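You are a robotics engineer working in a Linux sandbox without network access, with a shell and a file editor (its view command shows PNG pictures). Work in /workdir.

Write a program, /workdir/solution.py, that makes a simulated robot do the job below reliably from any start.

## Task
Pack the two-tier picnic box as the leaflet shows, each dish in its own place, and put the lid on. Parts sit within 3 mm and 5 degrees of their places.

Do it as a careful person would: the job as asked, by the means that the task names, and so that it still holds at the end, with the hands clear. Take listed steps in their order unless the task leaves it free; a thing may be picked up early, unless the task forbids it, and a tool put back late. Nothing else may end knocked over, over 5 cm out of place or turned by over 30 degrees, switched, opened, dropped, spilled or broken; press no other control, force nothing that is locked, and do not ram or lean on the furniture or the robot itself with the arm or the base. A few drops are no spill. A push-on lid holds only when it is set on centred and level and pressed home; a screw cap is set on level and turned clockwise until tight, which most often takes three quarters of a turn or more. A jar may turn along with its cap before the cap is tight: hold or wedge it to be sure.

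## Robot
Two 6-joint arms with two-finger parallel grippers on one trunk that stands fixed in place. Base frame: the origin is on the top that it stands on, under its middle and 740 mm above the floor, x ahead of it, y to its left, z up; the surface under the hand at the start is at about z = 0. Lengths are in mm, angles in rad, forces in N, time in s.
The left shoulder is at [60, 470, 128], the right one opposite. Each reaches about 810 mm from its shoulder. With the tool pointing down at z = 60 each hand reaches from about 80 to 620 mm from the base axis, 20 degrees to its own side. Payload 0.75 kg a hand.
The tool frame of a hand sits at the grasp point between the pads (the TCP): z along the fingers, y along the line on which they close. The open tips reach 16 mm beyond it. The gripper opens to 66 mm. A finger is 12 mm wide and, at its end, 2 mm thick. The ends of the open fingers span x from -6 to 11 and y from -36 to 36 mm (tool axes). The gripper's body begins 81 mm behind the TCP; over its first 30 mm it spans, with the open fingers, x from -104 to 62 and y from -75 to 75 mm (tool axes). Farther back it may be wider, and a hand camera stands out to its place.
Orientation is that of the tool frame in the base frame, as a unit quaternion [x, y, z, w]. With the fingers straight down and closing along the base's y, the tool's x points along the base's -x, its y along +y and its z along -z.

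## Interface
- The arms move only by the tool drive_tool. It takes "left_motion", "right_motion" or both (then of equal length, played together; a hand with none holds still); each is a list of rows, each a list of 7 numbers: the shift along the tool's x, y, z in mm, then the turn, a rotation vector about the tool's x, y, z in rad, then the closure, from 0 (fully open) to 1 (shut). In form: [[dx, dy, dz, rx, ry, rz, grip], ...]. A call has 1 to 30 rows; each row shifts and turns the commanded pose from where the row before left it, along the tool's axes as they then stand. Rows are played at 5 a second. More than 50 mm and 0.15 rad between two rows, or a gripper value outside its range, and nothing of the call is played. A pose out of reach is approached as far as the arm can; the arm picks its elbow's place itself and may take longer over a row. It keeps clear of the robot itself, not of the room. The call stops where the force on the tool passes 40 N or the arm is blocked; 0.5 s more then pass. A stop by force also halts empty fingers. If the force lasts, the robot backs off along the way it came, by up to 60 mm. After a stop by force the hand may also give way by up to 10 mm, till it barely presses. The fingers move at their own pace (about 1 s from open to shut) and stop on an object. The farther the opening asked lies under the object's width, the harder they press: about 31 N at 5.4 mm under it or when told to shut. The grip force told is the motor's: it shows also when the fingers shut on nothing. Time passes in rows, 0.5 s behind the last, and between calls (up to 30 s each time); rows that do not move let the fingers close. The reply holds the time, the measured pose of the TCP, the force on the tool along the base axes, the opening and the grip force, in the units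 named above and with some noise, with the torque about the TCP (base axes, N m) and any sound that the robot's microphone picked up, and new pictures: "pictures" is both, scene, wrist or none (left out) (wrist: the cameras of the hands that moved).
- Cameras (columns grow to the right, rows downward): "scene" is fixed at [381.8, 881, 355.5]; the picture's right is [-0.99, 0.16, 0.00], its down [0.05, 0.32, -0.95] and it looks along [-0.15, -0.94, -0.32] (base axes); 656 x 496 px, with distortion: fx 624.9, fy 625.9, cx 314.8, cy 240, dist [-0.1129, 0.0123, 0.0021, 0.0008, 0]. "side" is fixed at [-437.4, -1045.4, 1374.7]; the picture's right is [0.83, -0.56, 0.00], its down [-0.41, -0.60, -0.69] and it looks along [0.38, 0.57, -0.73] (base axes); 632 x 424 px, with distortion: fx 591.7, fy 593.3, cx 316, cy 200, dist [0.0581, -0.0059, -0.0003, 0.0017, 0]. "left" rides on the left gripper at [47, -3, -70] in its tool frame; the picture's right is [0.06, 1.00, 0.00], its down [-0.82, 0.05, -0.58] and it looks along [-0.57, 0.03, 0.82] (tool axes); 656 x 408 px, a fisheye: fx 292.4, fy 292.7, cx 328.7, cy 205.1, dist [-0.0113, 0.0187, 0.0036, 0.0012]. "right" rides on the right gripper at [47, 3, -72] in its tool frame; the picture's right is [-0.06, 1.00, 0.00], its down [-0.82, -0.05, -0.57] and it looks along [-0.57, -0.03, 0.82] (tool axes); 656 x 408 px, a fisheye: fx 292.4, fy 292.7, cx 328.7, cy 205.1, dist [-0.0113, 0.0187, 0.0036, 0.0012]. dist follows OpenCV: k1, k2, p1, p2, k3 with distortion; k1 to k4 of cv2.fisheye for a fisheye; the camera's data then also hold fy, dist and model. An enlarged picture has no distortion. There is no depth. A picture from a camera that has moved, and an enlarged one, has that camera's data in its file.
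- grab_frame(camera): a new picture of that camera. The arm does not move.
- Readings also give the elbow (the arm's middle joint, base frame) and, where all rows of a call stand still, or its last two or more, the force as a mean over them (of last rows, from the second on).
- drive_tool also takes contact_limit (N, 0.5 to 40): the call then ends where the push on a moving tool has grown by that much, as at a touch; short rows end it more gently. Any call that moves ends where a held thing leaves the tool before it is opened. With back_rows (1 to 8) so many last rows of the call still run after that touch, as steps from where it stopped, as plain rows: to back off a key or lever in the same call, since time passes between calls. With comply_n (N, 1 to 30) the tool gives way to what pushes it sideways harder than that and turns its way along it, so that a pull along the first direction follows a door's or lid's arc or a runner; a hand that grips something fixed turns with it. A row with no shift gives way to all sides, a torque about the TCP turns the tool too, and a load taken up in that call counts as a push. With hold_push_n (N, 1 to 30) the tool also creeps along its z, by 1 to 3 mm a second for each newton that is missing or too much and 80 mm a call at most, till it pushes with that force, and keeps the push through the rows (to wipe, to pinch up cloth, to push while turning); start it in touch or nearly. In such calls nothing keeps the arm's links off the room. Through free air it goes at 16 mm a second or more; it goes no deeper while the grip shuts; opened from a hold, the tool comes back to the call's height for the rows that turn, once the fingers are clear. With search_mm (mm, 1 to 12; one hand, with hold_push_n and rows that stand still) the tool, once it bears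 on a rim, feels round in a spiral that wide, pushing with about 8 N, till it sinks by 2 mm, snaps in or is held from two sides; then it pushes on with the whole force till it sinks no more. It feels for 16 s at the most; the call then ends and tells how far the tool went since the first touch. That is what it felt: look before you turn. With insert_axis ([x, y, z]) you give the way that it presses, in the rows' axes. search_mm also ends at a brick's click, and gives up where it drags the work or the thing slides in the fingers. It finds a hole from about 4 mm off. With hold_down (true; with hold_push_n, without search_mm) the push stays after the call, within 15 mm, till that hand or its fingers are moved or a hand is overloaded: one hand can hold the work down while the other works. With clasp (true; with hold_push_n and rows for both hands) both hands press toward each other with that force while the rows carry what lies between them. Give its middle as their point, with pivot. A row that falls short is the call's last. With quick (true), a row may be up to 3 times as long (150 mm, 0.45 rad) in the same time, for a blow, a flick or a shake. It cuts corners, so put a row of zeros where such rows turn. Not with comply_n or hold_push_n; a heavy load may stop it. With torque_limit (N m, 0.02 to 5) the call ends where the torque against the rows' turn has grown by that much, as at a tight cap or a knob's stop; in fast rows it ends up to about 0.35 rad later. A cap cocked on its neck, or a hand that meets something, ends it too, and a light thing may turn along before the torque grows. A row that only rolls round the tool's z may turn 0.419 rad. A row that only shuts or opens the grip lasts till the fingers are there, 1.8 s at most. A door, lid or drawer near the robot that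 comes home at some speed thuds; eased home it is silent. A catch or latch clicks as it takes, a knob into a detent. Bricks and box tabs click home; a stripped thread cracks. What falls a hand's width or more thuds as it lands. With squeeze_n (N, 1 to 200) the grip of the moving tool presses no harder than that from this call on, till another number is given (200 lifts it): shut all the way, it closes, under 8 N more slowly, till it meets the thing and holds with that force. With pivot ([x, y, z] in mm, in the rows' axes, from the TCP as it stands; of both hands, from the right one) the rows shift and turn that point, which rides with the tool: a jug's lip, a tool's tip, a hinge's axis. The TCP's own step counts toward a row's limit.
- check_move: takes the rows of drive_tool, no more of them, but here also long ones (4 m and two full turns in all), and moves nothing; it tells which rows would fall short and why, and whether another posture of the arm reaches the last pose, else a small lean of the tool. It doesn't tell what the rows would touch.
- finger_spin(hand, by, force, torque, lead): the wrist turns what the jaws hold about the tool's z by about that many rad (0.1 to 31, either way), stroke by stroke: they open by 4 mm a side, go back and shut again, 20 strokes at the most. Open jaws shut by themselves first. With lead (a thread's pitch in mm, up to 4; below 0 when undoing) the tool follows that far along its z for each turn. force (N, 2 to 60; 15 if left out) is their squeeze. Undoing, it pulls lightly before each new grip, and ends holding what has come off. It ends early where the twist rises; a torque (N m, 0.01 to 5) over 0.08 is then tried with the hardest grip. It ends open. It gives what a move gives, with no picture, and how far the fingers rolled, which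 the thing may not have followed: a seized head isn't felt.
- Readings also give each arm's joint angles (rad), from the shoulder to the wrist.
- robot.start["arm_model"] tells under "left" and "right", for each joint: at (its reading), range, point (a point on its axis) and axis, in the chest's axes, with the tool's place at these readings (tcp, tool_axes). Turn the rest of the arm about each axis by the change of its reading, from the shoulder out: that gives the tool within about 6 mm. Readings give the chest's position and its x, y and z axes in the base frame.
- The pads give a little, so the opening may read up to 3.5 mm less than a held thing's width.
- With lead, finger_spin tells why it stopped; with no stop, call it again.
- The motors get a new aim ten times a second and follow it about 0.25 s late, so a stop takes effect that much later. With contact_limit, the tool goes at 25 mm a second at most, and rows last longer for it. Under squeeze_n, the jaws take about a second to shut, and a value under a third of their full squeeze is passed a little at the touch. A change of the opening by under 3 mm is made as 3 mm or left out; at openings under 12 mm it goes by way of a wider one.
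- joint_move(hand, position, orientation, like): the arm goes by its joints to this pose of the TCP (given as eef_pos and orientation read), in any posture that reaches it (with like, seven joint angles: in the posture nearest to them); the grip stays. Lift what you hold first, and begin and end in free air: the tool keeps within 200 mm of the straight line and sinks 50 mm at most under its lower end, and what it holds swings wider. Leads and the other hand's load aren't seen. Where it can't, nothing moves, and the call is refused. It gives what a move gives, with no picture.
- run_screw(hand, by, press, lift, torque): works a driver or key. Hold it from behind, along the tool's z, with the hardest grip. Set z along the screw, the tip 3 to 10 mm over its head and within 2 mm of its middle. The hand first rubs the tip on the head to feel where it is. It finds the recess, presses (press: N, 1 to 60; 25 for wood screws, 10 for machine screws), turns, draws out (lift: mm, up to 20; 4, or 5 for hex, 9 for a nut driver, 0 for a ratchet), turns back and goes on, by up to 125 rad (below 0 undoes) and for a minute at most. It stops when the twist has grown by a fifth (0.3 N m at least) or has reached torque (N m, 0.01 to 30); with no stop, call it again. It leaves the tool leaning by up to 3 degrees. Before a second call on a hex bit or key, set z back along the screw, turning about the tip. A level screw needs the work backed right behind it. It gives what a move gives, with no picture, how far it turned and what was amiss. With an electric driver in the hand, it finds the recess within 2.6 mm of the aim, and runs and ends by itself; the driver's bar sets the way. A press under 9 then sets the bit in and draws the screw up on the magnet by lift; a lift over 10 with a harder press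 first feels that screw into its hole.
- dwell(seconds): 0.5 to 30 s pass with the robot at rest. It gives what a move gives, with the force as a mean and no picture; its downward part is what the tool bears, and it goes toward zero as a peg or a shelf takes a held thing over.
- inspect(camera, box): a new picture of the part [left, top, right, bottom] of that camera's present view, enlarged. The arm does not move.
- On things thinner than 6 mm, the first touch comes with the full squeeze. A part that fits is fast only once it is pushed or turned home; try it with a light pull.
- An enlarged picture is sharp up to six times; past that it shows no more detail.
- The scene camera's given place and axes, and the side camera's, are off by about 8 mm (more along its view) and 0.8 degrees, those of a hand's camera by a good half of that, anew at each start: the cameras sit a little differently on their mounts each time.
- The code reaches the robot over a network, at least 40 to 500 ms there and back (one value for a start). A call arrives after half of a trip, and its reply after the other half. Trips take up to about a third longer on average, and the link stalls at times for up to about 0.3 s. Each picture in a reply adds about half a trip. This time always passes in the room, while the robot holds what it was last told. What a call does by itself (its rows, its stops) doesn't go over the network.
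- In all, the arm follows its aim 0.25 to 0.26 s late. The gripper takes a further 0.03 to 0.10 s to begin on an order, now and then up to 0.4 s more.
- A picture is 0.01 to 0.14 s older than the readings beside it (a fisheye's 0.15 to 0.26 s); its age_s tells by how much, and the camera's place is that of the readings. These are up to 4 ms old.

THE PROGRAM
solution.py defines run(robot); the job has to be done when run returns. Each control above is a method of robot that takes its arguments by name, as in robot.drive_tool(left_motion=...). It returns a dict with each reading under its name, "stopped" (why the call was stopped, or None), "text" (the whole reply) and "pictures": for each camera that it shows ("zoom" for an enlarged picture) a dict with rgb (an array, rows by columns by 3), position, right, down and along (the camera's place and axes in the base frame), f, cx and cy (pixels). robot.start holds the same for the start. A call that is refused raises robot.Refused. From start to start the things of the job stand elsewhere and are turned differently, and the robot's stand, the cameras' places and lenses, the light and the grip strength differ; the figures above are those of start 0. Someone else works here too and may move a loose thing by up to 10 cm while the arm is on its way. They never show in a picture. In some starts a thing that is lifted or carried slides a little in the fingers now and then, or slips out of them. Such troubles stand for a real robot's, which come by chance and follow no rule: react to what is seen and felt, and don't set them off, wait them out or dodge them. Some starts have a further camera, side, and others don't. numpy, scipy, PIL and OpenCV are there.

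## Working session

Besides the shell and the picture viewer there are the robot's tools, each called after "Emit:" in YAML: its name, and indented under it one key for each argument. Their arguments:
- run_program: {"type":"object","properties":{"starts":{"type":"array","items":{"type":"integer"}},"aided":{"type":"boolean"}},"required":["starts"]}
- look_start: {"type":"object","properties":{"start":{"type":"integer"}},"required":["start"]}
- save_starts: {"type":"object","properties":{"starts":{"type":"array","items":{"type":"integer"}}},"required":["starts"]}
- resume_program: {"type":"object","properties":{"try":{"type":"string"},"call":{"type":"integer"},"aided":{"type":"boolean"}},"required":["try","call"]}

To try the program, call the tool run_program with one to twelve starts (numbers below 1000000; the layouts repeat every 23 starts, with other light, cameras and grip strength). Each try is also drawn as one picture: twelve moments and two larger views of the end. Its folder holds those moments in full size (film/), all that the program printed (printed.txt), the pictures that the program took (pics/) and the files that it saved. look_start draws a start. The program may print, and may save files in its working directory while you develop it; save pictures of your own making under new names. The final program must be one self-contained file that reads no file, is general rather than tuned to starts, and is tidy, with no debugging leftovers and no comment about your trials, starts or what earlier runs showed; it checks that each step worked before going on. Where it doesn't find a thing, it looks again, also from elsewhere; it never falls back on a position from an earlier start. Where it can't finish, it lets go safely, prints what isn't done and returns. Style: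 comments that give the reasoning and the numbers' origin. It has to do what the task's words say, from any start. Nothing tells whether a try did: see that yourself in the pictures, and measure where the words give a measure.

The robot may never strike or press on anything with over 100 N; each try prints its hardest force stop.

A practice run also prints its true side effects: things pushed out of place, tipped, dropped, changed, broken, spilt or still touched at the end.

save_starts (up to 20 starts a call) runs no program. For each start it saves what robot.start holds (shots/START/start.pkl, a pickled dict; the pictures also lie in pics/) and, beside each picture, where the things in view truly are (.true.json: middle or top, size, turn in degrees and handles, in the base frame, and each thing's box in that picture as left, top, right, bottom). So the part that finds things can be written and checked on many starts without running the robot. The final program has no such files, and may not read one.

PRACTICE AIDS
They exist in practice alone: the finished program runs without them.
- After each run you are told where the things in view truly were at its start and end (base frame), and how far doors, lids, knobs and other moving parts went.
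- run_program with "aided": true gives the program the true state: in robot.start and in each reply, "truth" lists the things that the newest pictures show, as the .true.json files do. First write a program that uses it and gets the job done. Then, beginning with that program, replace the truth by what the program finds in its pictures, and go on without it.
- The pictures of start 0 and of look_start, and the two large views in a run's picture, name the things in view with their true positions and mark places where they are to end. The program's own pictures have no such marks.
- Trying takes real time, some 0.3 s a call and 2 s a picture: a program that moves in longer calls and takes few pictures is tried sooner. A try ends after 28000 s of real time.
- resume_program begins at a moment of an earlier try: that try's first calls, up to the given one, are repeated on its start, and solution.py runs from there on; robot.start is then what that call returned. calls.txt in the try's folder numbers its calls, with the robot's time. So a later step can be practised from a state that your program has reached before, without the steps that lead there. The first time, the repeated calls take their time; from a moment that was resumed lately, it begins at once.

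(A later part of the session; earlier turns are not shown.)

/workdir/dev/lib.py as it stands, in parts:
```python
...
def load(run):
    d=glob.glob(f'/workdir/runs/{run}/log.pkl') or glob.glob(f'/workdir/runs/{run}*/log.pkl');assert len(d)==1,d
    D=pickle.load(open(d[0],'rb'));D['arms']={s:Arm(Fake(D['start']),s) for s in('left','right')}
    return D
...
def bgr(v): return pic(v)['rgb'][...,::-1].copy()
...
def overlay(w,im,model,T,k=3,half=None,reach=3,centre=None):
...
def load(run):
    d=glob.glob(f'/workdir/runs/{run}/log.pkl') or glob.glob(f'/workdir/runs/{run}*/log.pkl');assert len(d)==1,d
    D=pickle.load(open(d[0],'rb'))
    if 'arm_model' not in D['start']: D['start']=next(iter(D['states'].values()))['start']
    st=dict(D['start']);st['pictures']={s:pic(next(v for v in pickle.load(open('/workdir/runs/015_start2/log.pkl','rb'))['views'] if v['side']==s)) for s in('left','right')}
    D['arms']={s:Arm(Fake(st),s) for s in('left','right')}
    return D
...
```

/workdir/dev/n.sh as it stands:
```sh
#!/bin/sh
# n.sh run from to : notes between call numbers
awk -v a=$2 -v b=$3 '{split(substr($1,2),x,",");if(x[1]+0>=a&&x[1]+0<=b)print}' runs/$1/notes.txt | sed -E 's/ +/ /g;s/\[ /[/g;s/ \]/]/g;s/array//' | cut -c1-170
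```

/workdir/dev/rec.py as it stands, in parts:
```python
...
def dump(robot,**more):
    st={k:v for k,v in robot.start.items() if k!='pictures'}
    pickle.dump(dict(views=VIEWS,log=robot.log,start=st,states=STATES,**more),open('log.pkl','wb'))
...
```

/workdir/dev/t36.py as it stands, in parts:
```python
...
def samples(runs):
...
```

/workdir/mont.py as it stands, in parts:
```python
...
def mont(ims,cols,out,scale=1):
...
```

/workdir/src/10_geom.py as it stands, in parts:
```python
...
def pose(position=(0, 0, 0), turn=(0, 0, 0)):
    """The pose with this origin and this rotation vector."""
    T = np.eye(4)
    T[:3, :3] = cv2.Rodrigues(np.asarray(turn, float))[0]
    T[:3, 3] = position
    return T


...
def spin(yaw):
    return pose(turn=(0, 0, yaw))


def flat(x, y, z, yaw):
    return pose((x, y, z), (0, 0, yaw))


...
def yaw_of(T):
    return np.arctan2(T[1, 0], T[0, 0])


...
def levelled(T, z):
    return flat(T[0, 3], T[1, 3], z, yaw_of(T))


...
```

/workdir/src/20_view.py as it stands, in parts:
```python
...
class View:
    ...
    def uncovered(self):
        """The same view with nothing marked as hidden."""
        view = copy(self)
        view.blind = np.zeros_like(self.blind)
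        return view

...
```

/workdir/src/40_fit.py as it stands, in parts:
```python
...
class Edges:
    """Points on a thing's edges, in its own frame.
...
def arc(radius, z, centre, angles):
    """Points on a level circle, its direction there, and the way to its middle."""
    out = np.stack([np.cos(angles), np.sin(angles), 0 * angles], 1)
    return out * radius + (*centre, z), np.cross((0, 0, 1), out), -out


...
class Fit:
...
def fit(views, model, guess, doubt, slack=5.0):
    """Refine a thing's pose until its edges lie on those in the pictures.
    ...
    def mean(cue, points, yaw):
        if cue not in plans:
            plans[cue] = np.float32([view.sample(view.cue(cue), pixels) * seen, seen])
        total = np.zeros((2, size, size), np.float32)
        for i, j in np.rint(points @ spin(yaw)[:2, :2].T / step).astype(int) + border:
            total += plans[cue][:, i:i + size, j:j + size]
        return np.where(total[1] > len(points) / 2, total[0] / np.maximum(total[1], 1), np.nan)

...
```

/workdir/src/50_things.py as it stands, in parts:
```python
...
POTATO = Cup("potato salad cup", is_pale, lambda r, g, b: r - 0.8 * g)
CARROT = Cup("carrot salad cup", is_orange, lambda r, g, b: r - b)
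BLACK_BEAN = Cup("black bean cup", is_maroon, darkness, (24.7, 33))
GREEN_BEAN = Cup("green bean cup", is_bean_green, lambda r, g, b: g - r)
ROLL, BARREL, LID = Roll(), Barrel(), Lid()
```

```bash
cd /workdir && dev/n.sh 025_start14 205 240; dev/n.sh 025_start14 400 640
```

```text
[205,v48] box 103 0.63 [-0.4 0.5 0.1 -0. -0.1 0.]
[207,v49] watch 280 0.97 vs guess [-1.3 0.9 -1.9 1.8 -0. -0.6] in box [3.9 -3.9 56.2 -1.2 3.2 179.5] err[-0.8 -0.4 -0.5 0.3] tilt 2
[209,v49] down [-0.2 0.3 2.4 -0.1 -0.1 -0.2] [-0.4, -2.0, 10.2]
[210,v50] watch 280 0.97 vs guess [0.9 -0. -0.5 -0.1 -0.8 0.1] in box [-0.7 -0.3 48. 1.5 -0.2 179.9] err[0.8 1.1 0.2 -0.3] tilt 1
[214,v51] seen 340 0.97 [-0.3 0.2 -0.3 0.3 0. -0.1] err[-0.1 0.1 -0.1 -0.4]
[214,v51] result [0.3 -0.2 -0.3 -0.3 -0. -0.1]
[214,v51] STATE red tier 0 214
[216,v51] plan green divider 0.7 (0, 15, ([53., 12.])) 81 90
[218,v52] sight 89 1.0 err[0.5 -1.6 0.6 -0.2]
[221,v52] TROUBLE the right arm was stopped: out of reach
[226,v53] box 229 1.0 [0.3 -0.2 0.9 -0. 0. 0.1]
[231,v55] plan green divider 0.8 (0, 15, ([53. , 11.7])) 81 90
[233,v56] sight 88 1.0 err[0.6 -0.9 0.1 -0.2]
[236,v56] at grasp [0.8 0.1]
[237,v56] width 2.9 33.5
[400,v81] down [0.6 0.7 -2.9 0.1 -0.1 -0.]
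[404,v82] box 123 1.0 [0. -0.1 -0.2 0. 0. -0.]
[404,v82] sight 48 1.0 err[-0.8 -0.1 2.3 0.]
[404,v82] result [-1. -0. 1.4 -0.1 0.1 -0.2]
[406,v82] plan sushi roll 4.9 (10, 8, ([3. , 17.8])) 7 83
[408,v83] box 119 1.0 [-0.2 0.3 0.1 -0. 0. -0.1]
[408,v83] sight 48 1.0 err[-0.6 -0.3 2.9 0.]
[414,v83] at grasp [1. 0.4]
[415,v83] width 29.8 0.6
[415,v83] TROUBLE the fingers did not close on it
[420,v84] box 231 1.0 [0. -0.3 -0.1 -0. -0. 0.]
[421,v84] plan sushi roll 4.8 (10, 8, ([3. , 17.8])) 7 83
[423,v85] box 127 1.0 [-0.1 0.3 0.4 0. 0.1 -0.]
[423,v85] sight 48 1.0 err[-0.2 0.3 2.6 0.]
[426,v85] at grasp [0.6 1.]
[427,v85] width 30.4 4.1
[430,v86] in hand 42 0.88 [3.3 -0.1 -2.6 -0. -1.7 -0.3] err[0.5 3. -0.9 0.] tilt 1
[430,v86] box 231 0.99 [-0. -0.3 -0.2 -0.3 0.2 0.1]
[436,v86] down [1.9 -0.2 -1.3 -0.1 0.1 0.3]
[440,v87] box 288 1.0 [0.1 0.1 -0.1 -0.2 0. 0.]
[440,v87] sight 46 0.96 err[-0.1 -0.5 1.6 0.]
[440,v87] result [0.6 -0.5 1.1 0.4 -0.1 -0.2]
[440,v87] STATE sushi roll 3 440
[442,v87] plan sushi roll 3.2 (15, 8, ([4.6, 19.5])) -45 -37
[444,v88] sight 48 1.0 err[-0.1 -0.2 -0. 0.]
[447,v88] at grasp [0.6 0.8]
[448,v88] width 31.0 3.7
[451,v89] in hand 39 0.81 [2.9 -0.2 -0.8 0.1 -2.1 0.2] err[1.5 -1.5 -0.5 0.] tilt 1
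[451,v89] box 108 1.0 [0.3 -0.4 0.1 0.2 -0. 0.1]
[454,v89] down [0. 0.5 -0.8 0.1 -0. -0.2]
[458,v90] box 168 1.0 [0.1 -0.1 -0.1 0.3 0.1 0.1]
[458,v90] sight 48 1.0 err[-1.3 0.7 2.4 0.]
[458,v90] result [-2.8 -2.3 1.5 -0.1 -0.2 -0.4]
[459,v90] plan sushi roll 6.1 (15, 8, ([4.2, 6.])) -23 -45
[461,v91] box 152 1.0 [0. 0.2 0.1 0.1 -0.1 -0.]
[461,v91] sight 48 1.0 err[-1.7 0.7 3.5 0.]
[463,v91] at grasp [1. 1.5]
[464,v91] width 30.4 4.0
[467,v92] in hand 39 0.81 [3.1 0.3 -3.9 0.3 -1.3 1.4] err[1.3 -0.7 -0.3 0.]
[467,v92] box 120 1.0 [-0. 0.1 0. 0. 0.1 -0.]
[471,v92] down [0.9 -1. 1.8 0.2 -0.1 0.]
[475,v93] box 174 1.0 [-0.1 -0. -0.1 0. 0. -0.]
[475,v93] sight 48 1.0 err[-1.4 0.3 2.5 0.]
[475,v93] result [0.6 -1.7 1.6 -0.2 -0.2 -0.3]
[476,v93] plan sushi roll 7.1 (15, 8, ([4.8, 4.2])) -38 -45
[478,v94] box 167 1.0 [0.1 -0.2 0.2 0. 0.1 0.1]
[478,v94] sight 48 1.0 err[-1.9 0.6 3.7 0.]
[480,v94] at grasp [1.1 1.]
[481,v94] width 29.5 1.5
[481,v94] TROUBLE the fingers did not close on it
[486,v95] box 225 1.0 [-0.5 0.1 -0.1 -0. 0. -0.]
[487,v95] plan sushi roll 6.6 (15, 8, ([4.8, 4.8])) -38 -45
[489,v96] box 164 1.0 [0.5 -0.3 -0.2 0. -0. 0.]
[489,v96] sight 48 1.0 err[-1.2 0.3 3.3 0.]
[492,v96] at grasp [0.3 0.3]
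[493,v96] width 31.6 3.4
[496,v97] in hand 37 0.77 [2.4 -0.1 -2.3 -0.3 -0.6 -1.1] err[-0.4 -0.6 1.4 0.]
[496,v97] box 113 1.0 [0. 0.1 0.3 0. 0. -0.]
[499,v97] down [-0.7 0.3 -1.6 0. -0.1 -0.2]
[503,v98] box 171 1.0 [0.1 -0.1 -0.2 0. 0. 0.]
[503,v98] sight 48 1.0 err[-1.2 0.3 2.7 0.]
[503,v98] result [-1.6 0.8 1.8 -0.2 -0.3 -0.4]
[503,v98] STATE sushi roll 2 503
[504,v98] plan sushi roll 2.7 (10, 8, ([4.8, 19.9])) -37 -45
[506,v99] sight 48 1.0 err[-0.3 0.5 -0.6 0.]
[510,v99] at grasp [0.8 0.2]
[511,v99] width 29.2 9.6
[511,v99] TROUBLE the fingers did not close on it
[516,v100] box 226 1.0 [-0.4 0.5 -0. -0. 0. 0.]
[519,v101] plan sushi roll 2.7 (10, 8, ([4.8, 19.5])) -37 -45
[521,v102] sight 48 1.0 err[0.2 0.2 -0.3 0.]
[523,v102] at grasp [1.2 0.8]
[524,v102] width 29.7 3.7
[524,v102] TROUBLE the fingers did not close on it
[529,v103] box 225 1.0 [0.1 0.1 0.2 -0. -0. 0.]
[532,v104] plan sushi roll 2.7 (10, 8, ([4.8, 19.7])) -37 -45
[534,v105] sight 48 1.0 err[1.1 -0.2 -0.3 0.]
[539,v105] at grasp [0.6 0.3]
[540,v105] width 30.1 5.1
[543,v106] in hand 41 0.85 [2.8 -0.3 -2. -0.3 -1.9 -1.6] err[1.5 -2.4 -1.9 0.] tilt 1
[543,v106] box 127 1.0 [0.1 -0.2 -0.2 -0.2 -0.2 -0.1]
[548,v106] down [-0.2 0.1 -1.9 0.1 -0.1 -0.1]
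[552,v107] box 176 0.99 [-0.2 0.4 0. -0.1 0. -0.]
[552,v107] sight 48 1.0 err[-0.5 0.3 2.3 0.]
[552,v107] result [-2.2 -2.3 1.4 0. -0.1 -0.3]
[553,v107] plan sushi roll 5.5 (10, 8, ([4.3, 6.2])) -30 -45
[555,v108] box 142 1.0 [-0.1 -0.6 0. -0. -0. 0.]
[555,v108] sight 48 1.0 err[-1.4 0.6 3.2 0.]
[557,v108] at grasp [0.8 0.5]
[558,v108] width 29.2 3.4
[558,v108] TROUBLE the fingers did not close on it
[563,v109] box 226 1.0 [-0.5 0.2 -0.1 0.1 0. -0.]
[564,v109] plan sushi roll 6.1 (10, 8, ([4.3, 5.3])) -30 -45
[566,v110] box 127 1.0 [0.7 -0.2 0.1 0. -0.1 -0.1]
[566,v110] sight 48 1.0 err[-0.9 -0.2 2.6 0.]
[573,v110] at grasp [0.7 0.3]
[574,v110] width 30.4 2.4
[577,v111] in hand 39 0.81 [3. 0. -3.3 -0.2 -1.1 -0.7] err[1.2 -1.5 -1.2 0.]
[577,v111] box 122 1.0 [-0.2 0.5 -0.1 -0.1 -0.1 -0.]
[580,v111] down [0.3 -0.4 -1.1 0. 0.1 -0.]
[584,v112] box 176 0.99 [-0.2 -0. -0. -0. 0.1 -0.]
[584,v112] sight 48 1.0 err[-0.6 0.4 2.2 0.]
[584,v112] result [-1. -0.3 1.5 0. -0.1 -0.2]
[584,v112] STATE sushi roll 1 584
[585,v112] plan sushi roll 3.9 (0, 8, ([3.1, 78.])) -15 -90
[587,v113] sight 48 1.0 err[0.6 0.2 -0.2 0.]
[594,v113] at grasp [0.5 0.6]
[595,v113] width 30.8 5.8
[598,v114] in hand 39 0.81 [1.3 0.1 -1.5 0.1 -0.7 0.8] err[-0.3 -1.4 -1.5 0.] tilt 1
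[598,v114] box 173 0.93 [0.6 0.2 -0.2 -0.1 -0.2 -0.]
[605,v114] down [0.4 -0.5 -1.2 0. -0.1 -0.1]
[609,v115] box 266 0.95 [-0.1 -0.1 -0.1 -0. 0. -0.]
[609,v115] sight 41 0.85 err[-0.3 -1.5 -1.4 0.]
[609,v115] result [0.4 -0.3 -1.6 0.1 0.1 -0.2]
[609,v115] STATE sushi roll 0 609
[610,v115] plan lid 0.4 (5, -5, ([25.7, 91.1])) -88 -90
[612,v116] sight 153 1.0 err[0.4 -0.8 0.3 0.1]
[617,v116] at grasp [1.2 0.2]
[618,v116] width 9.4 32.7
[622,v117] box 279 0.76 [-0.8 -1.6 0.4 -0.4 0.3 0.3]
[624,v118] watch 244 0.92 vs guess [-1.5 -1.1 -0.2 0.4 -0.2 -0.1] in box [-2.5 -4.1 76.6 1. -0.8 -0.3] err[-1.9 1.1 0.5 -0.3] tilt 1
[630,v118] down [0.1 0.1 3.2 0.1 -0.3 0.1] [4.3, -5.6, 2.1]
[631,v119] watch 237 0.96 vs guess [1.2 0.2 0.3 -0.1 0.3 -0.1] in box [1.3 0.4 55.5 0. -0.1 0.] err[-1.6 0.3 0.3 0.] tilt 1
[635,v120] seen 300 1.0 [-1.1 -0.2 -0.6 0.9 -0.3 -0.4] err[-1.3 1.7 0.2 0.6]
[635,v120] result [-1.1 -0.2 -0.6 0.9 -0.3 -0.4]
[635,v120] STATE lid 0 635
```

```bash
cd /workdir && cat > dev/t41.py <<'E'
exec(open('dev/t36.py').read().split("RUNS=")[0])
S=samples(['025_start14','023_start12'])
ims=[]
for k,t,w,T,v in S:
    if k is ROLL and t=='hand' and len(ims)<6: ims.append(overlay(w.uncovered(),bgr(v),k.held_edges,T,3,(75,65)))
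for k,t,w,T,v in S:
    if k is ROLL and t=='box' and len(ims)<9: ims.append(overlay(w,bgr(v),k.edges,T,5,(45,39)))
mont(ims,3,'v/a.png',1)
E
python3 dev/t41.py
```

```text
(no output)
```

View /workdir/v/a.png

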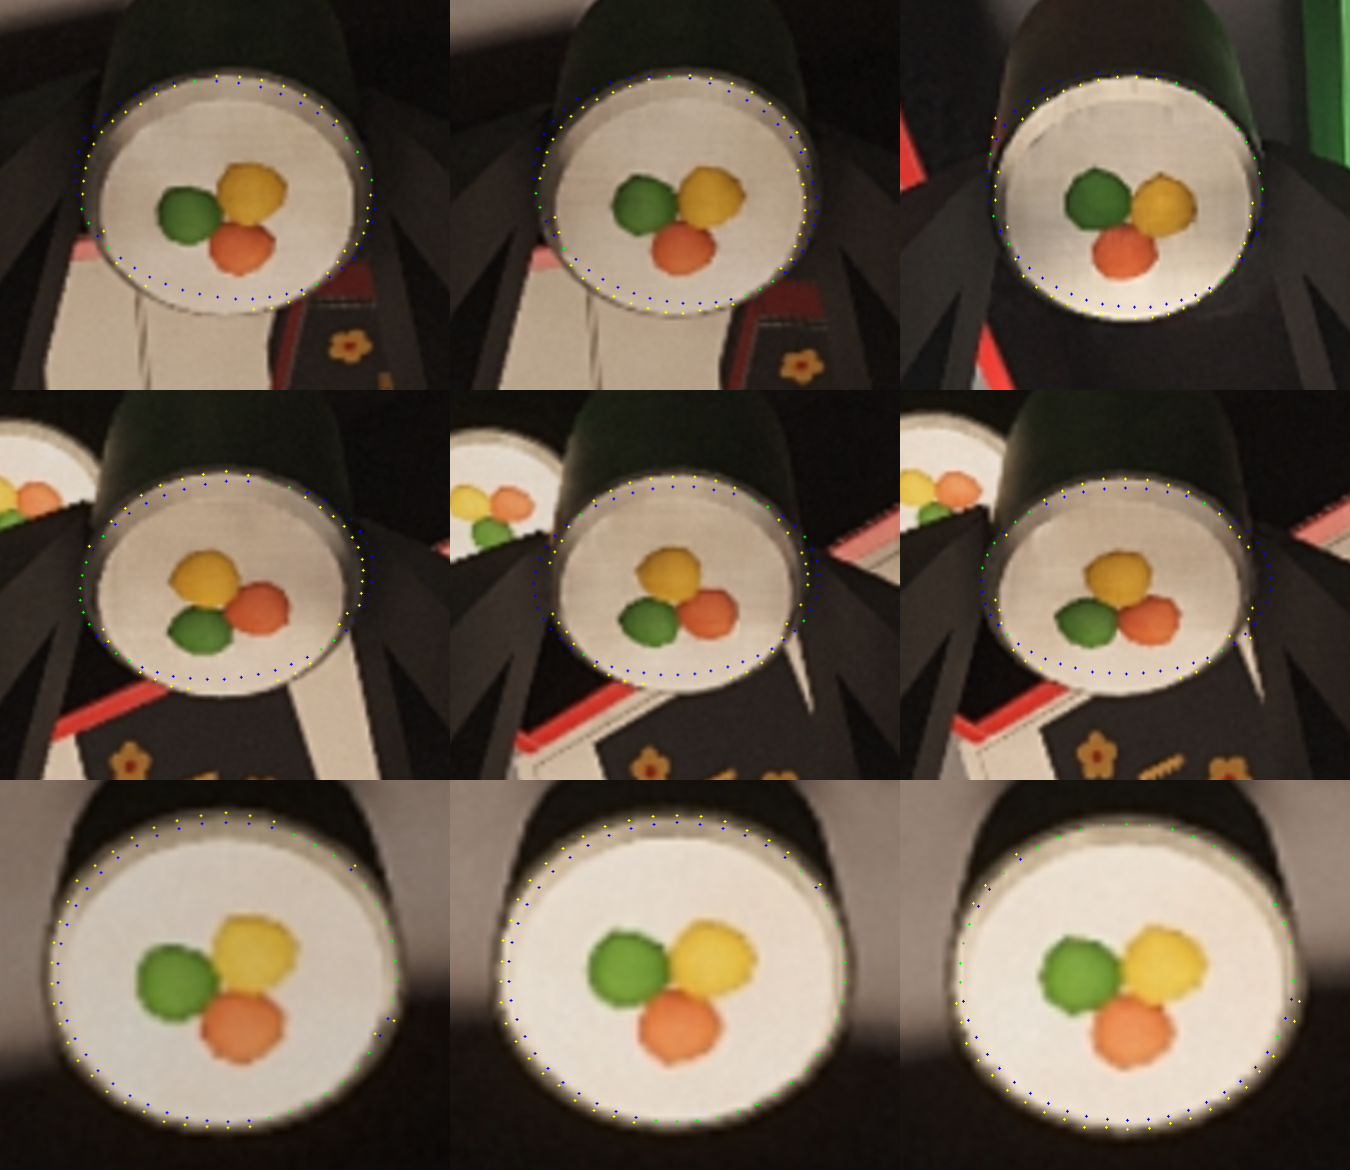

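```bash
cd /workdir && cat > dev/t42.py <<'E'
exec(open('dev/t36.py').read().split("RUNS=")[0])
S=samples(['025_start14','025_start13','023_start12']+[d.split('/')[-1] for d in sorted(glob.glob('runs/015*'))][:5])
pickle.dump([(k.name,t,T,v) for k,t,w,T,v in S],open('/tmp/S.pkl','wb'))
def ev(S,k,model,types,doubt,label=''):
    out=f'{label:32s}'
    for typ in types:
        E=[]
        for kk,t,w,T,v in S:
            if kk is k and t==typ:
                f=fit([w.uncovered() if t=='hand' else w],model,T,doubt);h=yaw_of(w.tool)+np.pi
                E.append([*(spin(-h)[:3,:3]@(f.pose[:3,3]-T[:3,3])),f.share])
        if E: out+=f' | {typ}{len(E)} {np.mean(E,0).round(1)[:3]} sd{np.std(E,0).round(1)[:3]} {np.mean(E,0)[3]:.2f}'
    print(out)
def roll(r1,r2,z2,sx=1,sy=1):
    def m(eye):
        a=np.linspace(0,2*np.pi,48,endpoint=False);p,al,up=arc(r2,z2,(0,0),a)
        at=p+(eye-p)*(28-z2)/(eye[2]-z2);hid=np.hypot(at[:,0],at[:,1])<r1
        p[hid]=arc(r1,28,(0,0),a)[0][hid];return [Edges(p*(sx,sy,1),al,up,brightness,10)]
    return m
if __name__=='__main__':
  for dz in(6,0.2):
    print('dz',dz)
    ev(S,ROLL,ROLL.edges,('table','box'),(4,4,dz,.001,.001,.05),'now')
    for p in((16,17.3,26.5),(16.5,17.5,26.5),(16.5,17.5,26),(16.5,17,26.5)): ev(S,ROLL,roll(*p),('table','box'),(4,4,dz,.001,.001,.05),str(p))
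  ev(S,ROLL,ROLL.held_edges,('hand',),(4,4,6,.001,.001,.05),'now')
  for p in((16.5,17.5,26.5,1.03,.9),(16.5,17.5,26.5,1.07,.88),(16.5,17.5,26.5,1.07,.85),(16.5,17.5,26.5,1.1,.85)): ev(S,ROLL,roll(*p),('hand',),(4,4,6,.001,.001,.05),str(p))
E
python3 dev/t42.py
```

```text
dz 6
now                              | table9 [ 0.3  0.4 -1.1] sd[0.6 0.4 3. ] 1.00 | box18 [-1.1 -0.3  3. ] sd[1.  0.3 1.7] 0.99
(16, 17.3, 26.5)                 | table9 [ 1.9  0.5 -4.1] sd[0.5 0.5 3.8] 1.00 | box18 [ 0.9 -0.2  0. ] sd[0.8 0.3 1.9] 0.99
(16.5, 17.5, 26.5)               | table9 [ 2.4  0.6 -5.6] sd[0.6 0.5 4. ] 1.00 | box18 [ 1.5 -0.1 -1.4] sd[0.8 0.3 1.9] 0.99
(16.5, 17.5, 26)                 | table9 [ 2.5  0.6 -5.3] sd[0.6 0.5 4. ] 1.00 | box18 [ 1.6 -0.1 -1.1] sd[0.8 0.3 1.9] 0.99
(16.5, 17, 26.5)                 | table9 [ 1.2  0.5 -2.4] sd[0.4 0.4 3.3] 1.00 | box18 [ 0.  -0.2  1.6] sd[0.9 0.3 1.7] 0.99
dz 0.2
now                              | table9 [0.2 0.5 0. ] sd[0.5 0.4 0. ] 1.00 | box18 [ 0.2 -0.2  0.1] sd[0.3 0.3 0. ] 0.98
(16, 17.3, 26.5)                 | table9 [ 0.9  0.5 -0.1] sd[0.4 0.4 0. ] 1.00 | box18 [ 0.9 -0.2  0. ] sd[0.3 0.3 0. ] 0.99
(16.5, 17.5, 26.5)               | table9 [ 0.9  0.5 -0.1] sd[0.4 0.4 0. ] 1.00 | box18 [ 1.  -0.2 -0. ] sd[0.4 0.3 0. ] 1.00
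(16.5, 17.5, 26)                 | table9 [ 1.   0.5 -0.1] sd[0.5 0.5 0. ] 1.00 | box18 [ 1.1 -0.2 -0. ] sd[0.4 0.3 0. ] 1.00
(16.5, 17, 26.5)                 | table9 [ 0.7  0.5 -0. ] sd[0.4 0.4 0. ] 1.00 | box18 [ 0.7 -0.2  0. ] sd[0.3 0.3 0. ] 0.99
now                              | hand10 [ 2.9  0.2 -4.1] sd[2.4 0.9 4.6] 0.52
(16.5, 17.5, 26.5, 1.03, 0.9)    | hand10 [ 4.3  0.3 -4.7] sd[2.  1.3 4.4] 0.51
(16.5, 17.5, 26.5, 1.07, 0.88)   | hand10 [ 6.2  0.4 -6.3] sd[3.3 1.5 5.4] 0.50
(16.5, 17.5, 26.5, 1.07, 0.85)   | hand10 [ 5.5  0.4 -6. ] sd[3.1 1.7 5.5] 0.46
(16.5, 17.5, 26.5, 1.1, 0.85)    | hand10 [ 6.7  0.4 -7.4] sd[3.8 1.8 6.4] 0.42
```

```bash
cd /workdir && cat > dev/t43.py <<'E'
exec(open('dev/t42.py').read().split("if __name__")[0])
S=[(k,t,w,levelled(T,T[2,3]) if not k.is_round else flat(*T[:3,3],yaw_of(w.tool)+np.pi),v) for k,t,w,T,v in S]
for dz in(3,1,.3):
  d=(4,1,dz,.01,.03,.05);print(dz)
  for p in((16.7,16.7,27.99,1.03,.9),(16.7,16.7,27.99,1.06,.88),(16.7,16.7,27.99,1.0,.88),(16.3,17.3,26.5,1.03,.88),(16.3,17.3,26.5,1.07,.86)): ev(S,ROLL,roll(*p),('hand',),d,str(p))
  for k in(POTATO,CARROT,BLACK_BEAN,GREEN_BEAN,BARREL): ev(S,k,k.held_edges,('hand',),d,k.name)
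for k in(POTATO,CARROT,BLACK_BEAN,GREEN_BEAN,BARREL):
  for dz in(1.5,.3): ev(S,k,k.edges,('table','box'),(20,20,dz,.001,.001,.3),k.name+str(dz))
ims=[]
for k,t,w,T,v in S:
    if k is ROLL and t=='hand' and len(ims)<6: ims.append(overlay(w.uncovered(),bgr(v),k.held_edges,T,3,(75,65)))
for k,t,w,T,v in S:
    if k is BARREL and t=='hand' and len(ims)<9: ims.append(overlay(w.uncovered(),bgr(v),k.held_edges,T,2,(112,97)))
mont(ims,3,'v/a.png',.8)
E
python3 dev/t43.py
```

```text
3
(16.7, 16.7, 27.99, 1.03, 0.9)   | hand10 [ 2.1 -0.1 -0.9] sd[0.7 0.4 0.7] 0.82
(16.7, 16.7, 27.99, 1.06, 0.88)  | hand10 [ 1.5  0.  -0.7] sd[0.8 0.5 0.5] 0.80
(16.7, 16.7, 27.99, 1.0, 0.88)   | hand10 [ 1.1 -0.2  0.7] sd[0.5 0.4 0.7] 0.81
(16.3, 17.3, 26.5, 1.03, 0.88)   | hand10 [ 2.3 -0.  -1. ] sd[0.7 0.4 0.7] 0.84
(16.3, 17.3, 26.5, 1.07, 0.86)   | hand10 [ 1.8  0.1 -0.9] sd[0.8 0.5 0.7] 0.81
potato salad cup                 | hand9 [-0.7  0.4 -0.9] sd[0.5 0.4 0.5] 0.93
carrot salad cup                 | hand4 [ 0.   0.7 -0.7] sd[1.1 0.3 0.2] 0.98
black bean cup                   | hand2 [-1.5 -0.3 -0.5] sd[0.  0.5 0.3] 0.95
green bean cup                   | hand2 [-0.4 -0.2 -0.1] sd[0.2 0.2 0.1] 0.80
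rice barrel                      | hand9 [ 0.8 -0.2  0.9] sd[0.8 0.8 0.8] 0.50
1
(16.7, 16.7, 27.99, 1.03, 0.9)   | hand10 [ 1.6 -0.1 -0.5] sd[0.6 0.4 0.4] 0.82
(16.7, 16.7, 27.99, 1.06, 0.88)  | hand10 [ 1.1  0.  -0.3] sd[0.9 0.5 0.3] 0.80
(16.7, 16.7, 27.99, 1.0, 0.88)   | hand10 [ 1.4 -0.2  0.4] sd[0.4 0.4 0.4] 0.83
(16.3, 17.3, 26.5, 1.03, 0.88)   | hand10 [ 1.9 -0.1 -0.5] sd[0.6 0.4 0.4] 0.84
(16.3, 17.3, 26.5, 1.07, 0.86)   | hand10 [ 1.4  0.1 -0.4] sd[0.9 0.5 0.4] 0.81
potato salad cup                 | hand9 [-0.8  0.4 -0.8] sd[0.5 0.4 0.4] 0.93
carrot salad cup                 | hand4 [-0.1  0.7 -0.6] sd[1.  0.3 0.2] 0.98
black bean cup                   | hand2 [-1.6 -0.3 -0.4] sd[0.  0.5 0.2] 0.94
green bean cup                   | hand2 [-0.4 -0.2 -0.1] sd[0.2 0.2 0. ] 0.80
rice barrel                      | hand9 [ 1.2 -0.3  0.5] sd[0.5 0.8 0.5] 0.50
0.3
(16.7, 16.7, 27.99, 1.03, 0.9)   | hand10 [ 1.2 -0.2 -0.1] sd[0.5 0.4 0.1] 0.82
(16.7, 16.7, 27.99, 1.06, 0.88)  | hand10 [ 0.9 -0.  -0. ] sd[1.  0.5 0. ] 0.80
(16.7, 16.7, 27.99, 1.0, 0.88)   | hand10 [ 1.8 -0.2  0.1] sd[0.5 0.4 0.1] 0.82
(16.3, 17.3, 26.5, 1.03, 0.88)   | hand10 [ 1.4 -0.1 -0.1] sd[0.6 0.4 0.1] 0.84
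(16.3, 17.3, 26.5, 1.07, 0.86)   | hand10 [ 1.   0.1 -0.1] sd[1.1 0.5 0.1] 0.80
potato salad cup                 | hand9 [-1.2  0.4 -0.3] sd[0.4 0.4 0.2] 0.91
carrot salad cup                 | hand4 [-0.3  0.7 -0.2] sd[1.  0.3 0.1] 0.98
black bean cup                   | hand2 [-1.9 -0.3 -0.1] sd[0.2 0.5 0.1] 0.93
green bean cup                   | hand2 [-0.4 -0.2 -0. ] sd[0.2 0.2 0. ] 0.82
rice barrel                      | hand9 [ 1.6 -0.3  0.1] sd[0.3 0.7 0.1] 0.50
potato salad cup1.5              | table4 [-0.6 -0.5 -0.2] sd[0.5 1.7 0.2] 1.00 | box14 [-0.8  0.4  0.2] sd[0.2 0.3 0.2] 1.00
potato salad cup0.3              | table4 [-0.7 -0.5 -0. ] sd[0.5 1.7 0. ] 1.00 | box14 [-0.7  0.4  0. ] sd[0.2 0.3 0. ] 1.00
carrot salad cup1.5              | table3 [ 0.1 -1.2  0.6] sd[0.8 2.6 0.1] 0.99 | box5 [-0.2  0.3  0.8] sd[0.7 0.3 0.3] 1.00
carrot salad cup0.3              | table3 [ 0.3 -1.2  0.1] sd[0.8 2.6 0. ] 0.99 | box5 [-0.1  0.3  0.1] sd[0.7 0.3 0. ] 1.00
black bean cup1.5                | table2 [-1.6 -1.5 -0.5] sd[0.3 0.5 0.4] 0.93 | box2 [-1.1 -0.  -0.7] sd[0.5 0.2 0. ] 0.98
black bean cup0.3                | table2 [-1.9 -1.4 -0.1] sd[0.1 0.6 0.1] 0.84 | box2 [-1.4 -0.  -0.1] sd[0.5 0.2 0. ] 0.97
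green bean cup1.5                | table2 [-2.  -1.4 -0.3] sd[1.  0.8 0.4] 1.00 | box2 [-0.5  0.2  0.4] sd[0.1 0.2 0. ] 0.99
green bean cup0.3                | table2 [-2.  -1.4 -0. ] sd[0.9 0.8 0.1] 1.00 | box2 [-0.4  0.2  0. ] sd[0.1 0.2 0. ] 0.99
rice barrel1.5                   | table7 [0.1 0.4 3.2] sd[0.6 0.4 0.2] 0.76 | box12 [ 0.9 -0.1  0.8] sd[0.4 0.4 0.3] 0.76
rice barrel0.3                   | table7 [1.3 0.3 0.1] sd[0.7 0.9 0. ] 0.61 | box12 [ 1.1 -0.1  0.1] sd[0.4 0.3 0. ] 0.75
```

View /workdir/v/a.png

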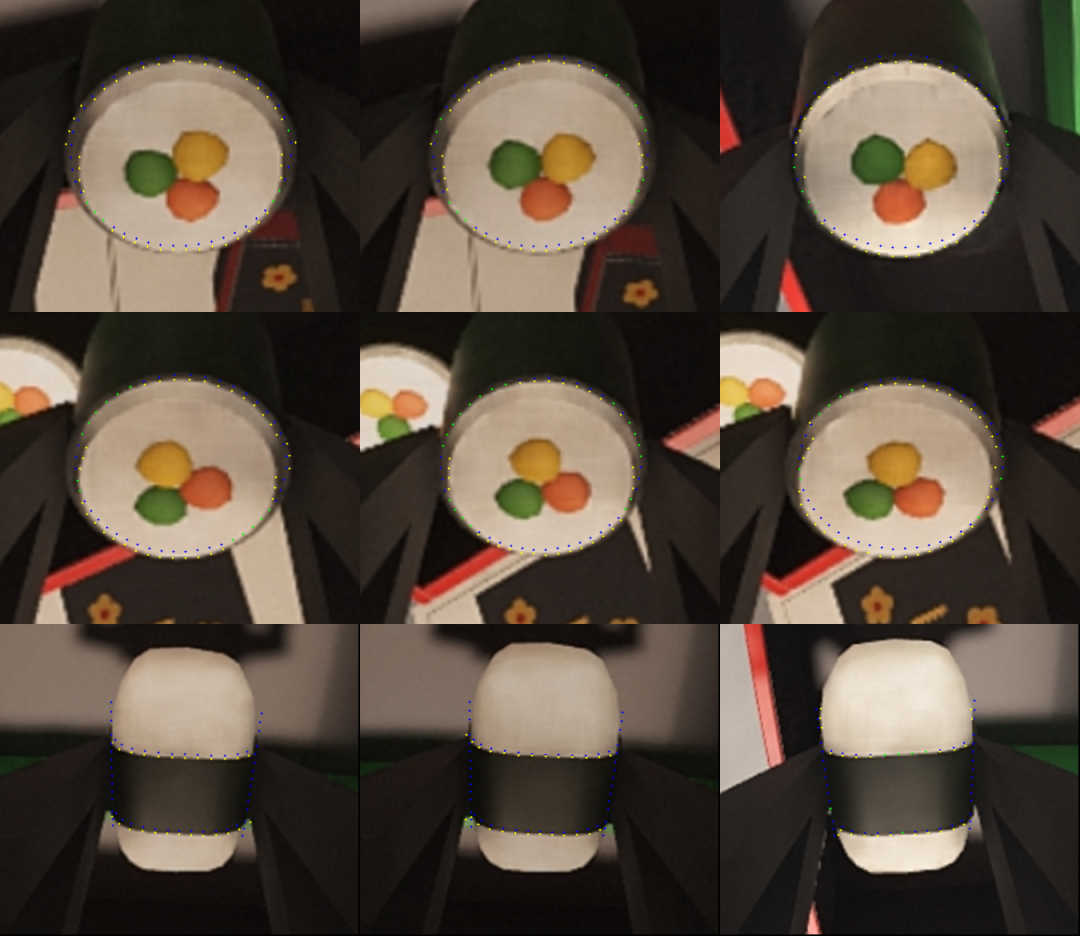

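```bash
cd /workdir && cat > dev/t44.py <<'E'
exec(open('dev/t42.py').read().split("if __name__")[0])
S=[(k,t,w,levelled(T,T[2,3]) if not k.is_round else flat(*T[:3,3],yaw_of(w.tool)+np.pi),v) for k,t,w,T,v in S]
d=(4,1,1,.01,.03,.05)
for sq in((1.03,.9,1.05),(1.06,.9,1.05),(1.06,.92,1.06),(1.08,.92,1.06),(1.08,.9,1.04)):
    ROLL.squash=sq;ev(S,ROLL,ROLL.held_edges,('hand',),d,str(sq))
angle = np.linspace(0, 2 * np.pi, 240, endpoint=False);out = np.stack([np.cos(angle), np.sin(angle)], 1)
for n,a,b,c,band in((3,16,15.5,15.5,9),(3,16,16,16.5,9),(3,16.5,16.5,16,9.2),(3.5,16,16,16,9.2),(2.6,16.5,16.5,16,9.2),(3,16.5,16,16.5,9.3),(3,17,16,16.5,9.3)):
    BARREL.profile=(out / np.sum(np.abs(out) ** n, 1, keepdims=True) ** (1 / n)) * (a,b) + (0,c);BARREL.band=band
    ev(S,BARREL,BARREL.edges,('table','box'),(20,20,.3,.001,.001,.3),str((n,a,b,c,band)));ev(S,BARREL,BARREL.edges,('hand',),d,'')
ims=[]
for k,t,w,T,v in S:
    if k is BARREL and t=='table' and len(ims)<3: ims.append(overlay(w,bgr(v),k.edges,T,4,(50,55)))
for k,t,w,T,v in S[::2]:
    if k is BARREL and t=='box' and len(ims)<6: ims.append(overlay(w,bgr(v),k.edges,T,4,(50,55)))
mont(ims,3,'v/a.png',1)
E
python3 dev/t44.py
```

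```text
(1.03, 0.9, 1.05)                | hand10 [ 0.9 -0.2 -1.2] sd[0.5 0.4 0.4] 0.82
(1.06, 0.9, 1.05)                | hand10 [ 0.7 -0.1 -1.4] sd[0.7 0.4 0.5] 0.80
(1.06, 0.92, 1.06)               | hand10 [ 1.  -0.1 -2. ] sd[0.9 0.4 0.7] 0.78
(1.08, 0.92, 1.06)               | hand10 [ 0.9 -0.1 -2.2] sd[0.9 0.4 0.7] 0.78
(1.08, 0.9, 1.04)                | hand10 [ 0.6 -0.1 -1.4] sd[0.8 0.4 0.6] 0.80
(3, 16, 15.5, 15.5, 9)           | table7 [1.3 0.3 0.1] sd[0.7 0.9 0. ] 0.61 | box12 [ 1.1 -0.1  0.1] sd[0.4 0.3 0. ] 0.75
                                 | hand9 [ 1.2 -0.3  0.5] sd[0.5 0.8 0.5] 0.50
(3, 16, 16, 16.5, 9)             | table7 [0.7 0.6 0.1] sd[0.6 0.4 0. ] 0.65 | box12 [ 0.7 -0.1  0. ] sd[0.4 0.4 0. ] 0.77
                                 | hand9 [ 0.3 -0.3 -0.1] sd[0.4 0.8 0.4] 0.50
(3, 16.5, 16.5, 16, 9.2)         | table7 [0.7 0.4 0.1] sd[0.7 0.4 0. ] 0.78 | box12 [ 0.7  0.1 -0. ] sd[0.4 0.3 0. ] 0.80
                                 | hand9 [-0.1 -0.  -0.4] sd[0.5 0.7 0.3] 0.48
(3.5, 16, 16, 16, 9.2)           | table7 [0.8 0.5 0. ] sd[0.7 0.8 0. ] 0.59 | box12 [ 0.7 -0.1 -0. ] sd[0.4 0.5 0. ] 0.74
                                 | hand9 [ 0.3 -0.1 -0.5] sd[0.4 0.7 0.4] 0.51
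(2.6, 16.5, 16.5, 16, 9.2)       | table7 [0.9 0.4 0.1] sd[0.6 0.4 0. ] 0.68 | box12 [0.8 0.1 0. ] sd[0.4 0.3 0. ] 0.76
                                 | hand9 [ 0.3 -0.4 -0.3] sd[0.4 0.8 0.2] 0.43
(3, 16.5, 16, 16.5, 9.3)         | table7 [0.7 0.4 0.1] sd[0.7 0.4 0. ] 0.76 | box12 [ 0.7  0.1 -0. ] sd[0.4 0.3 0. ] 0.78
                                 | hand9 [-0.2 -0.  -0.6] sd[0.5 0.7 0.4] 0.48
(3, 17, 16, 16.5, 9.3)           | table7 [ 0.7  0.4 -0.1] sd[0.7 0.4 0. ] 0.76 | box12 [ 0.6  0.1 -0.1] sd[0.4 0.3 0. ] 0.77
                                 | hand9 [-0.4  0.  -0.5] sd[0.4 0.5 0.5] 0.47
```

```bash
cd /workdir && cat > dev/t45.py <<'E'
exec(open('dev/t42.py').read().split("if __name__")[0])
import os
for d in sorted(glob.glob('runs/01[5-9]*')+glob.glob('runs/02[0-2]*')+glob.glob('runs/024*'))[5:]:
    try: S+=[s for s in samples([d.split('/')[-1]]) if s[0] in(BLACK_BEAN,POTATO)]
    except Exception as e: pass
S=[(k,t,w,levelled(T,T[2,3]) if not k.is_round else flat(*T[:3,3],yaw_of(w.tool)+np.pi),v) for k,t,w,T,v in S]
d=(4,1,1,.01,.03,.05)
for k,fills in((BLACK_BEAN,((24.7,33),(24.7,31.5),(24.3,31),(24.3,30),(23.9,29))),(POTATO,((23.9,29),(23.9,28),(23.5,27.5)))):
  for f in fills:
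    k.fill=f;ev(S,k,k.edges,('box',),(20,20,.3,.001,.001,.3),str(f));ev(S,k,k.held_edges,('hand',),d,'')
ims=[];BLACK_BEAN.fill=(24.7,33)
for k,t,w,T,v in S:
    if k is BLACK_BEAN and t=='box' and len(ims)<3: ims.append(overlay(w,bgr(v),k.edges,T,3,(70,70)))
mont(ims,3,'v/a.png',1)
E
python3 dev/t45.py
```

```text
(24.7, 33)                       | box4 [-1.3 -0.1 -0.1] sd[0.3 0.2 0. ] 0.96
                                 | hand4 [-1.9  0.  -0.3] sd[0.3 0.5 0.3] 0.89
(24.7, 31.5)                     | box4 [-0.6 -0.2  0. ] sd[0.4 0.2 0. ] 0.97
                                 | hand4 [-1.3  0.   0.8] sd[0.3 0.5 0.3] 0.83
(24.3, 31)                       | box4 [-0.5 -0.2  0.2] sd[0.3 0.2 0. ] 0.85
                                 | hand4 [-2.   0.1  2.1] sd[0.3 0.5 0.3] 0.79
(24.3, 30)                       | box4 [-0.  -0.2  0.3] sd[0.3 0.2 0. ] 0.80
                                 | hand4 [-1.7  0.   2.9] sd[0.4 0.5 0.3] 0.80
(23.9, 29)                       | box4 [ 0.3 -0.4  0.5] sd[0.4 0.3 0. ] 0.72
                                 | hand4 [-2.2  0.   4.5] sd[0.4 0.5 0.3] 0.77
(23.9, 29)                       | box22 [-0.9  0.7  0. ] sd[0.3 0.5 0. ] 1.00
                                 | hand14 [-1.   0.6 -0.8] sd[0.5 0.5 0.4] 0.92
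(23.9, 28)                       | box22 [-0.5  0.7  0.1] sd[0.3 0.5 0. ] 1.00
                                 | hand14 [-0.7  0.6 -0.1] sd[0.5 0.5 0.4] 0.89
(23.5, 27.5)                     | box22 [-0.4  0.7  0.4] sd[0.3 0.5 0. ] 1.00
                                 | hand14 [-1.6  0.6  1.3] sd[0.5 0.5 0.4] 0.88
```

```bash
cd /workdir && cat > dev/c.py <<'E'
import sys,pickle,numpy as np
np.set_printoptions(suppress=True,precision=1,linewidth=200)
D=pickle.load(open(f'/workdir/runs/{sys.argv[1]}/log.pkl','rb'))
for n,name,k,r in D['log']:
    if int(sys.argv[2])<=n<=int(sys.argv[3]):
        s='left' if 'left_motion' in k or k.get('hand')=='left' or k.get('camera')=='left' else 'right'
        rows=k.get(s+'_motion');t=r['text'].split('time:')[0].strip()[:400]
        print(n,name,s,len(rows) if rows else '',round(r['time'],1),np.array(r[s+'_eef_pos']),'F',np.array(r[s+'_wrist_force']),'w',r[s+'_gripper_width'],r[s+'_gripper_force'],t if len(sys.argv)>4 or 'short' in t or r['stopped'] else '')
E
python3 dev/c.py 025_start14 219 223 1; python3 dev/c.py 025_start13 79 80 1;  python3 dev/c.py 025_start13 337 338 1; dev/n.sh 025_start13 197 240
```

```text
219 drive_tool right 4 380.4 [ 85.7 -11.9  85.4] F [-0.7 -1.   0.6] w 15.9 0.1 
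220 drive_tool right 7 382.1 [ 85.8 -11.2  51.6] F [-0.2  1.6  2. ] w 15.9 0.0 
221 joint_move right  383.0 [ 85.8 -11.8  49.3] F [-0.5  0.5  1.3] w 15.9 0.1 
222 drive_tool right 4 384.4 [ 85.8 -11.8  49.2] F [-0.1  0.3  0.6] w 15.9 0.0 
223 drive_tool right 13 387.5 [ 85.1  -8.7 144.3] F [ 0.9 -1.3 -2.2] w 15.9 0.1 
79 drive_tool right 4 149.6 [196.1  -0.7  45.4] F [2.1 7.  0.4] w 3.0 24.2 
80 drive_tool right 7 152.1 [196.4  -1.   84.8] F [-0.7 -3.2 -1.7] w 0.0 17.6 
337 drive_tool left 4 621.4 [295.9 335.   41.5] F [ 0.6 -0.7  1.3] w 30.2 3.9 
338 drive_tool left 6 623.3 [295.6 334.4  79.5] F [ 0.6  0.3 -1.7] w 16.2 0.0 
[197,v50] plan red tier 0.2 (0, 34, ([18. , 79.2])) 76 90
[199,v51] sight 124 1.0 err[2.7 -0.3 0.3 -0.2]
[202,v51] at grasp [1.1 0.4]
[203,v51] width 4.7 23.8
[207,v52] box 110 0.67 [-1.9 0.5 -0.2 -0.1 -0.1 0.2]
[209,v53] watch 280 0.96 vs guess [1.4 0.7 -4.1 2.4 -0. -0.3] in box [1.7 -2.8 57.7 -1.5 4.3 179.1] err[-1.2 0.3 -1.4 0.4] tilt 2
[211,v53] down [1.4 0.6 2.5 -0.2 -0.1 0.2] [0.1, 0.2, 10.9]
[212,v54] watch 288 0.98 vs guess [0.5 -0.6 0.6 -0.6 -1.4 0.] in box [-1.9 0. 49.1 -2.4 1.2 -179.8] err[0.6 1.9 -1.1 0.4] tilt 2
[214,v55] box 113 0.69 [0. 0. -0.1 -0. -0. -0.]
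[216,v56] watch 282 0.96 vs guess [-0.5 0.5 -0.7 0.6 0.1 -0.2] in box [2.7 -2.3 63.2 -0.5 1.2 179.8] err[0.3 0.3 -1.1 -0.]
[219,v56] down [1.6 0.7 2.2 0.1 -0.3 0.2] [-0.3, 1.2, 13.6]
[220,v57] watch 287 0.98 vs guess [1.1 -0.5 1.3 -1. -1.4 0.2] in box [-2.7 -0.3 49.5 -2.7 1.4 -179.6] err[1.4 1.6 -1.7 -0.4] tilt 2
[222,v58] box 109 0.66 [-0.1 0. -0.1 -0. -0. -0.]
[224,v59] watch 282 0.96 vs guess [-0.1 0.6 -1. 1. 0.2 -0.1] in box [1.8 -2.4 62.8 0.8 -1.7 -180.] err[0.3 0.3 -1.5 0.2] tilt 1
[228,v59] down [-0. -0.1 1.8 -0. -0.2 -0.1] [-0.1, 2.1, 12.1]
[229,v60] watch 285 0.98 vs guess [0.6 -0.4 0.9 -0.9 -0.9 0.1] in box [-0.5 0.5 48.7 1.8 -1.4 179.9] err[1.1 1.6 -1.6 0.1] tilt 2
[231,v61] box 107 0.65 [0.1 0.1 0.1 0. -0. 0.]
[233,v62] watch 283 0.96 vs guess [-0.5 1.9 -7.5 3.3 -0.1 -0.2] in box [1.3 -2.4 56.6 -0. 5.4 179.7] err[-1.6 0.7 -1.6 0.] tilt 3
[235,v62] down [-0.2 -0.2 0.5 -0.2 -0. -0.3] [-0.6, 0.3, -0.4]
[236,v63] watch 294 0.98 vs guess [0. 0.2 0.4 -0.3 0.1 -0.2] in box [0.2 0.1 46.9 -0. -0.8 179.6] err[0.8 0.8 -1.4 -0.2] tilt 1
[240,v64] seen 365 0.99 [-0.2 0.6 -1.2 0.6 -0.2 -0.4] err[0.1 0.8 -1.4 -0.2]
[240,v64] result [0.2 -0.6 -1.2 -0.6 0.2 -0.4]
[240,v64] STATE red tier 0 240
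```

```bash
cd /workdir && python3 - <<'E'
import pickle,glob,re,collections
for d in sorted(glob.glob('runs/*/log.pkl')):
    try: D=pickle.load(open(d,'rb'))
    except Exception as e: continue
    for x in D['log']:
        r=x[3]
        if 'short by' in r['text'] or r['stopped']:
            t=[l for l in r['text'].split('\n') if 'short by' in l or 'stopped' in l]
            print(d.split('/')[1],x[0],[round(a) for a in r['right_eef_pos']],t[0][:330] if t else r['stopped'])
E
```

```text
Traceback (most recent call last):
  File "<stdin>", line 5, in <module>
TypeError: list indices must be integers or slices, not str
```

```bash
cd /workdir && python3 - <<'E'
import pickle,glob,re,collections
for d in sorted(glob.glob('runs/*/log.pkl'))[8:]:
    try: D=pickle.load(open(d,'rb'));L=D['log']
    except Exception as e: continue
    for x in L:
        r=x[3]
        if 'short by' in r['text'] or r['stopped']:
            t=[l for l in r['text'].split('\n') if 'short by' in l or 'stopped' in l]
            print(d.split('/')[1],x[0],[round(a) for a in r['right_eef_pos']],t[0][:330] if t else r['stopped'])
E
```

```text
025_start13 80 [196, -1, 85] stopped in row 7 (right hand): the held thing left the tool; the commanded pose is now the measured one
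025_start13 338 [231, -401, 276] stopped in row 5 (left hand): the held thing left the tool; the commanded pose is now the measured one
025_start14 220 [86, -11, 52] right hand out of reach, approached as far as the arm can: row 6 (row 6: the arm would meet the robot's body; short by 6.0 mm and 0.0 rad)
```

```bash
cd /workdir && python3 - <<'E'
import json,glob,numpy as np
rows=[]
for d in sorted(glob.glob('shots/*'),key=lambda s:int(s.split('/')[1])):
    T={}
    for f in glob.glob(d+'/pics/*.true.json'):
        j=json.load(open(f));j=j if isinstance(j,list) else j.get('things',j)
        for t in j: T.setdefault(t['name'],[]);T[t['name']]+=[t] if all(np.hypot(*np.subtract(t['centre'][:2],u['centre'][:2]))>5 for u in T[t['name']]) else []
    print(d.split('/')[1],' | '.join(f"{n[:9]} {T[n][0]['centre'][0]:.0f},{T[n][0]['centre'][1]:.0f},{T[n][0]['yaw']:.0f}" for n in T if any(s in n for s in('green div','red','lid','tray'))))
E
ls shots/14/pics
```

```text
0 red tier 366,-277,-76 | black lid 63,236,-79 | green div 107,4,-109
1 red tier 371,-274,-79 | black lid 67,245,-91 | green div 123,28,-77
2 red tier 380,-249,-79 | black lid 148,251,-102 | green div 100,29,-115
3 red tier 381,-231,-101 | black lid 113,244,-90 | green div 125,-5,-94
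4 red tier 355,-272,-69 | black lid 146,251,-93 | green div 123,15,-73
5 red tier 349,-257,-75 | black lid 122,248,-99 | green div 136,30,-97
6 red tier 388,-226,-95 | black lid 107,244,-61 | green div 119,-12,-108
7 red tier 358,-255,-93 | black lid 114,255,-72 | green div 132,9,-80
8 red tier 366,-271,-92 | black lid 78,223,-86 | green div 141,-17,-91
9 red tier 385,-223,-89 | black lid 121,227,-90 | green div 127,13,-91
10 red tier 351,-260,-109 | black lid 81,236,-88 | green div 104,3,-77
11 red tier 338,-257,-82 | black lid 113,223,-80 | green div 113,-14,-88
12 red tier 381,-266,-98 | black lid 121,240,-84 | green div 122,22,-93
13 red tier 354,-263,-104 | black lid 139,250,-96 | green div 114,-4,-70
14 red tier 357,-244,-88 | black lid 169,258,-89 | green div 87,12,-99
15 red tier 350,-242,-94 | black lid 97,243,-74 | green div 144,-7,-84
16 red tier 348,-270,-99 | black lid 143,249,-67 | green div 136,-8,-82
17 red tier 380,-281,-99 | black lid 166,269,-107 | green div 95,-35,-96
18 red tier 354,-281,-77 | black lid 120,229,-89 | green div 131,-27,-80
19 red tier 338,-237,-97 | black lid 157,231,-95 | green div 112,-5,-109
20 red tier 356,-239,-99 | black lid 92,252,-105 | green div 123,13,-93
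21 red tier 366,-284,-95 | black lid 129,218,-91 | green div 92,8,-97
22 red tier 360,-263,-118 | black lid 145,210,-89 | green div 135,-11,-106
000_left.json
000_left.png
000_left.true.json
000_right.json
000_right.png
000_right.true.json
000_scene.json
000_scene.png
000_scene.true.json
000_side.json
000_side.png
000_side.true.json
```

```bash
cd /workdir && python3 - <<'E'
import cv2,numpy as np
a=cv2.imread('shots/14/pics/000_scene.png');b=cv2.imread('shots/14/pics/000_side.png')
b=cv2.resize(b,(int(632*496/424),496));cv2.imwrite('v/a.png',np.hstack([a,b]))
E
```

```text
(no output)
```

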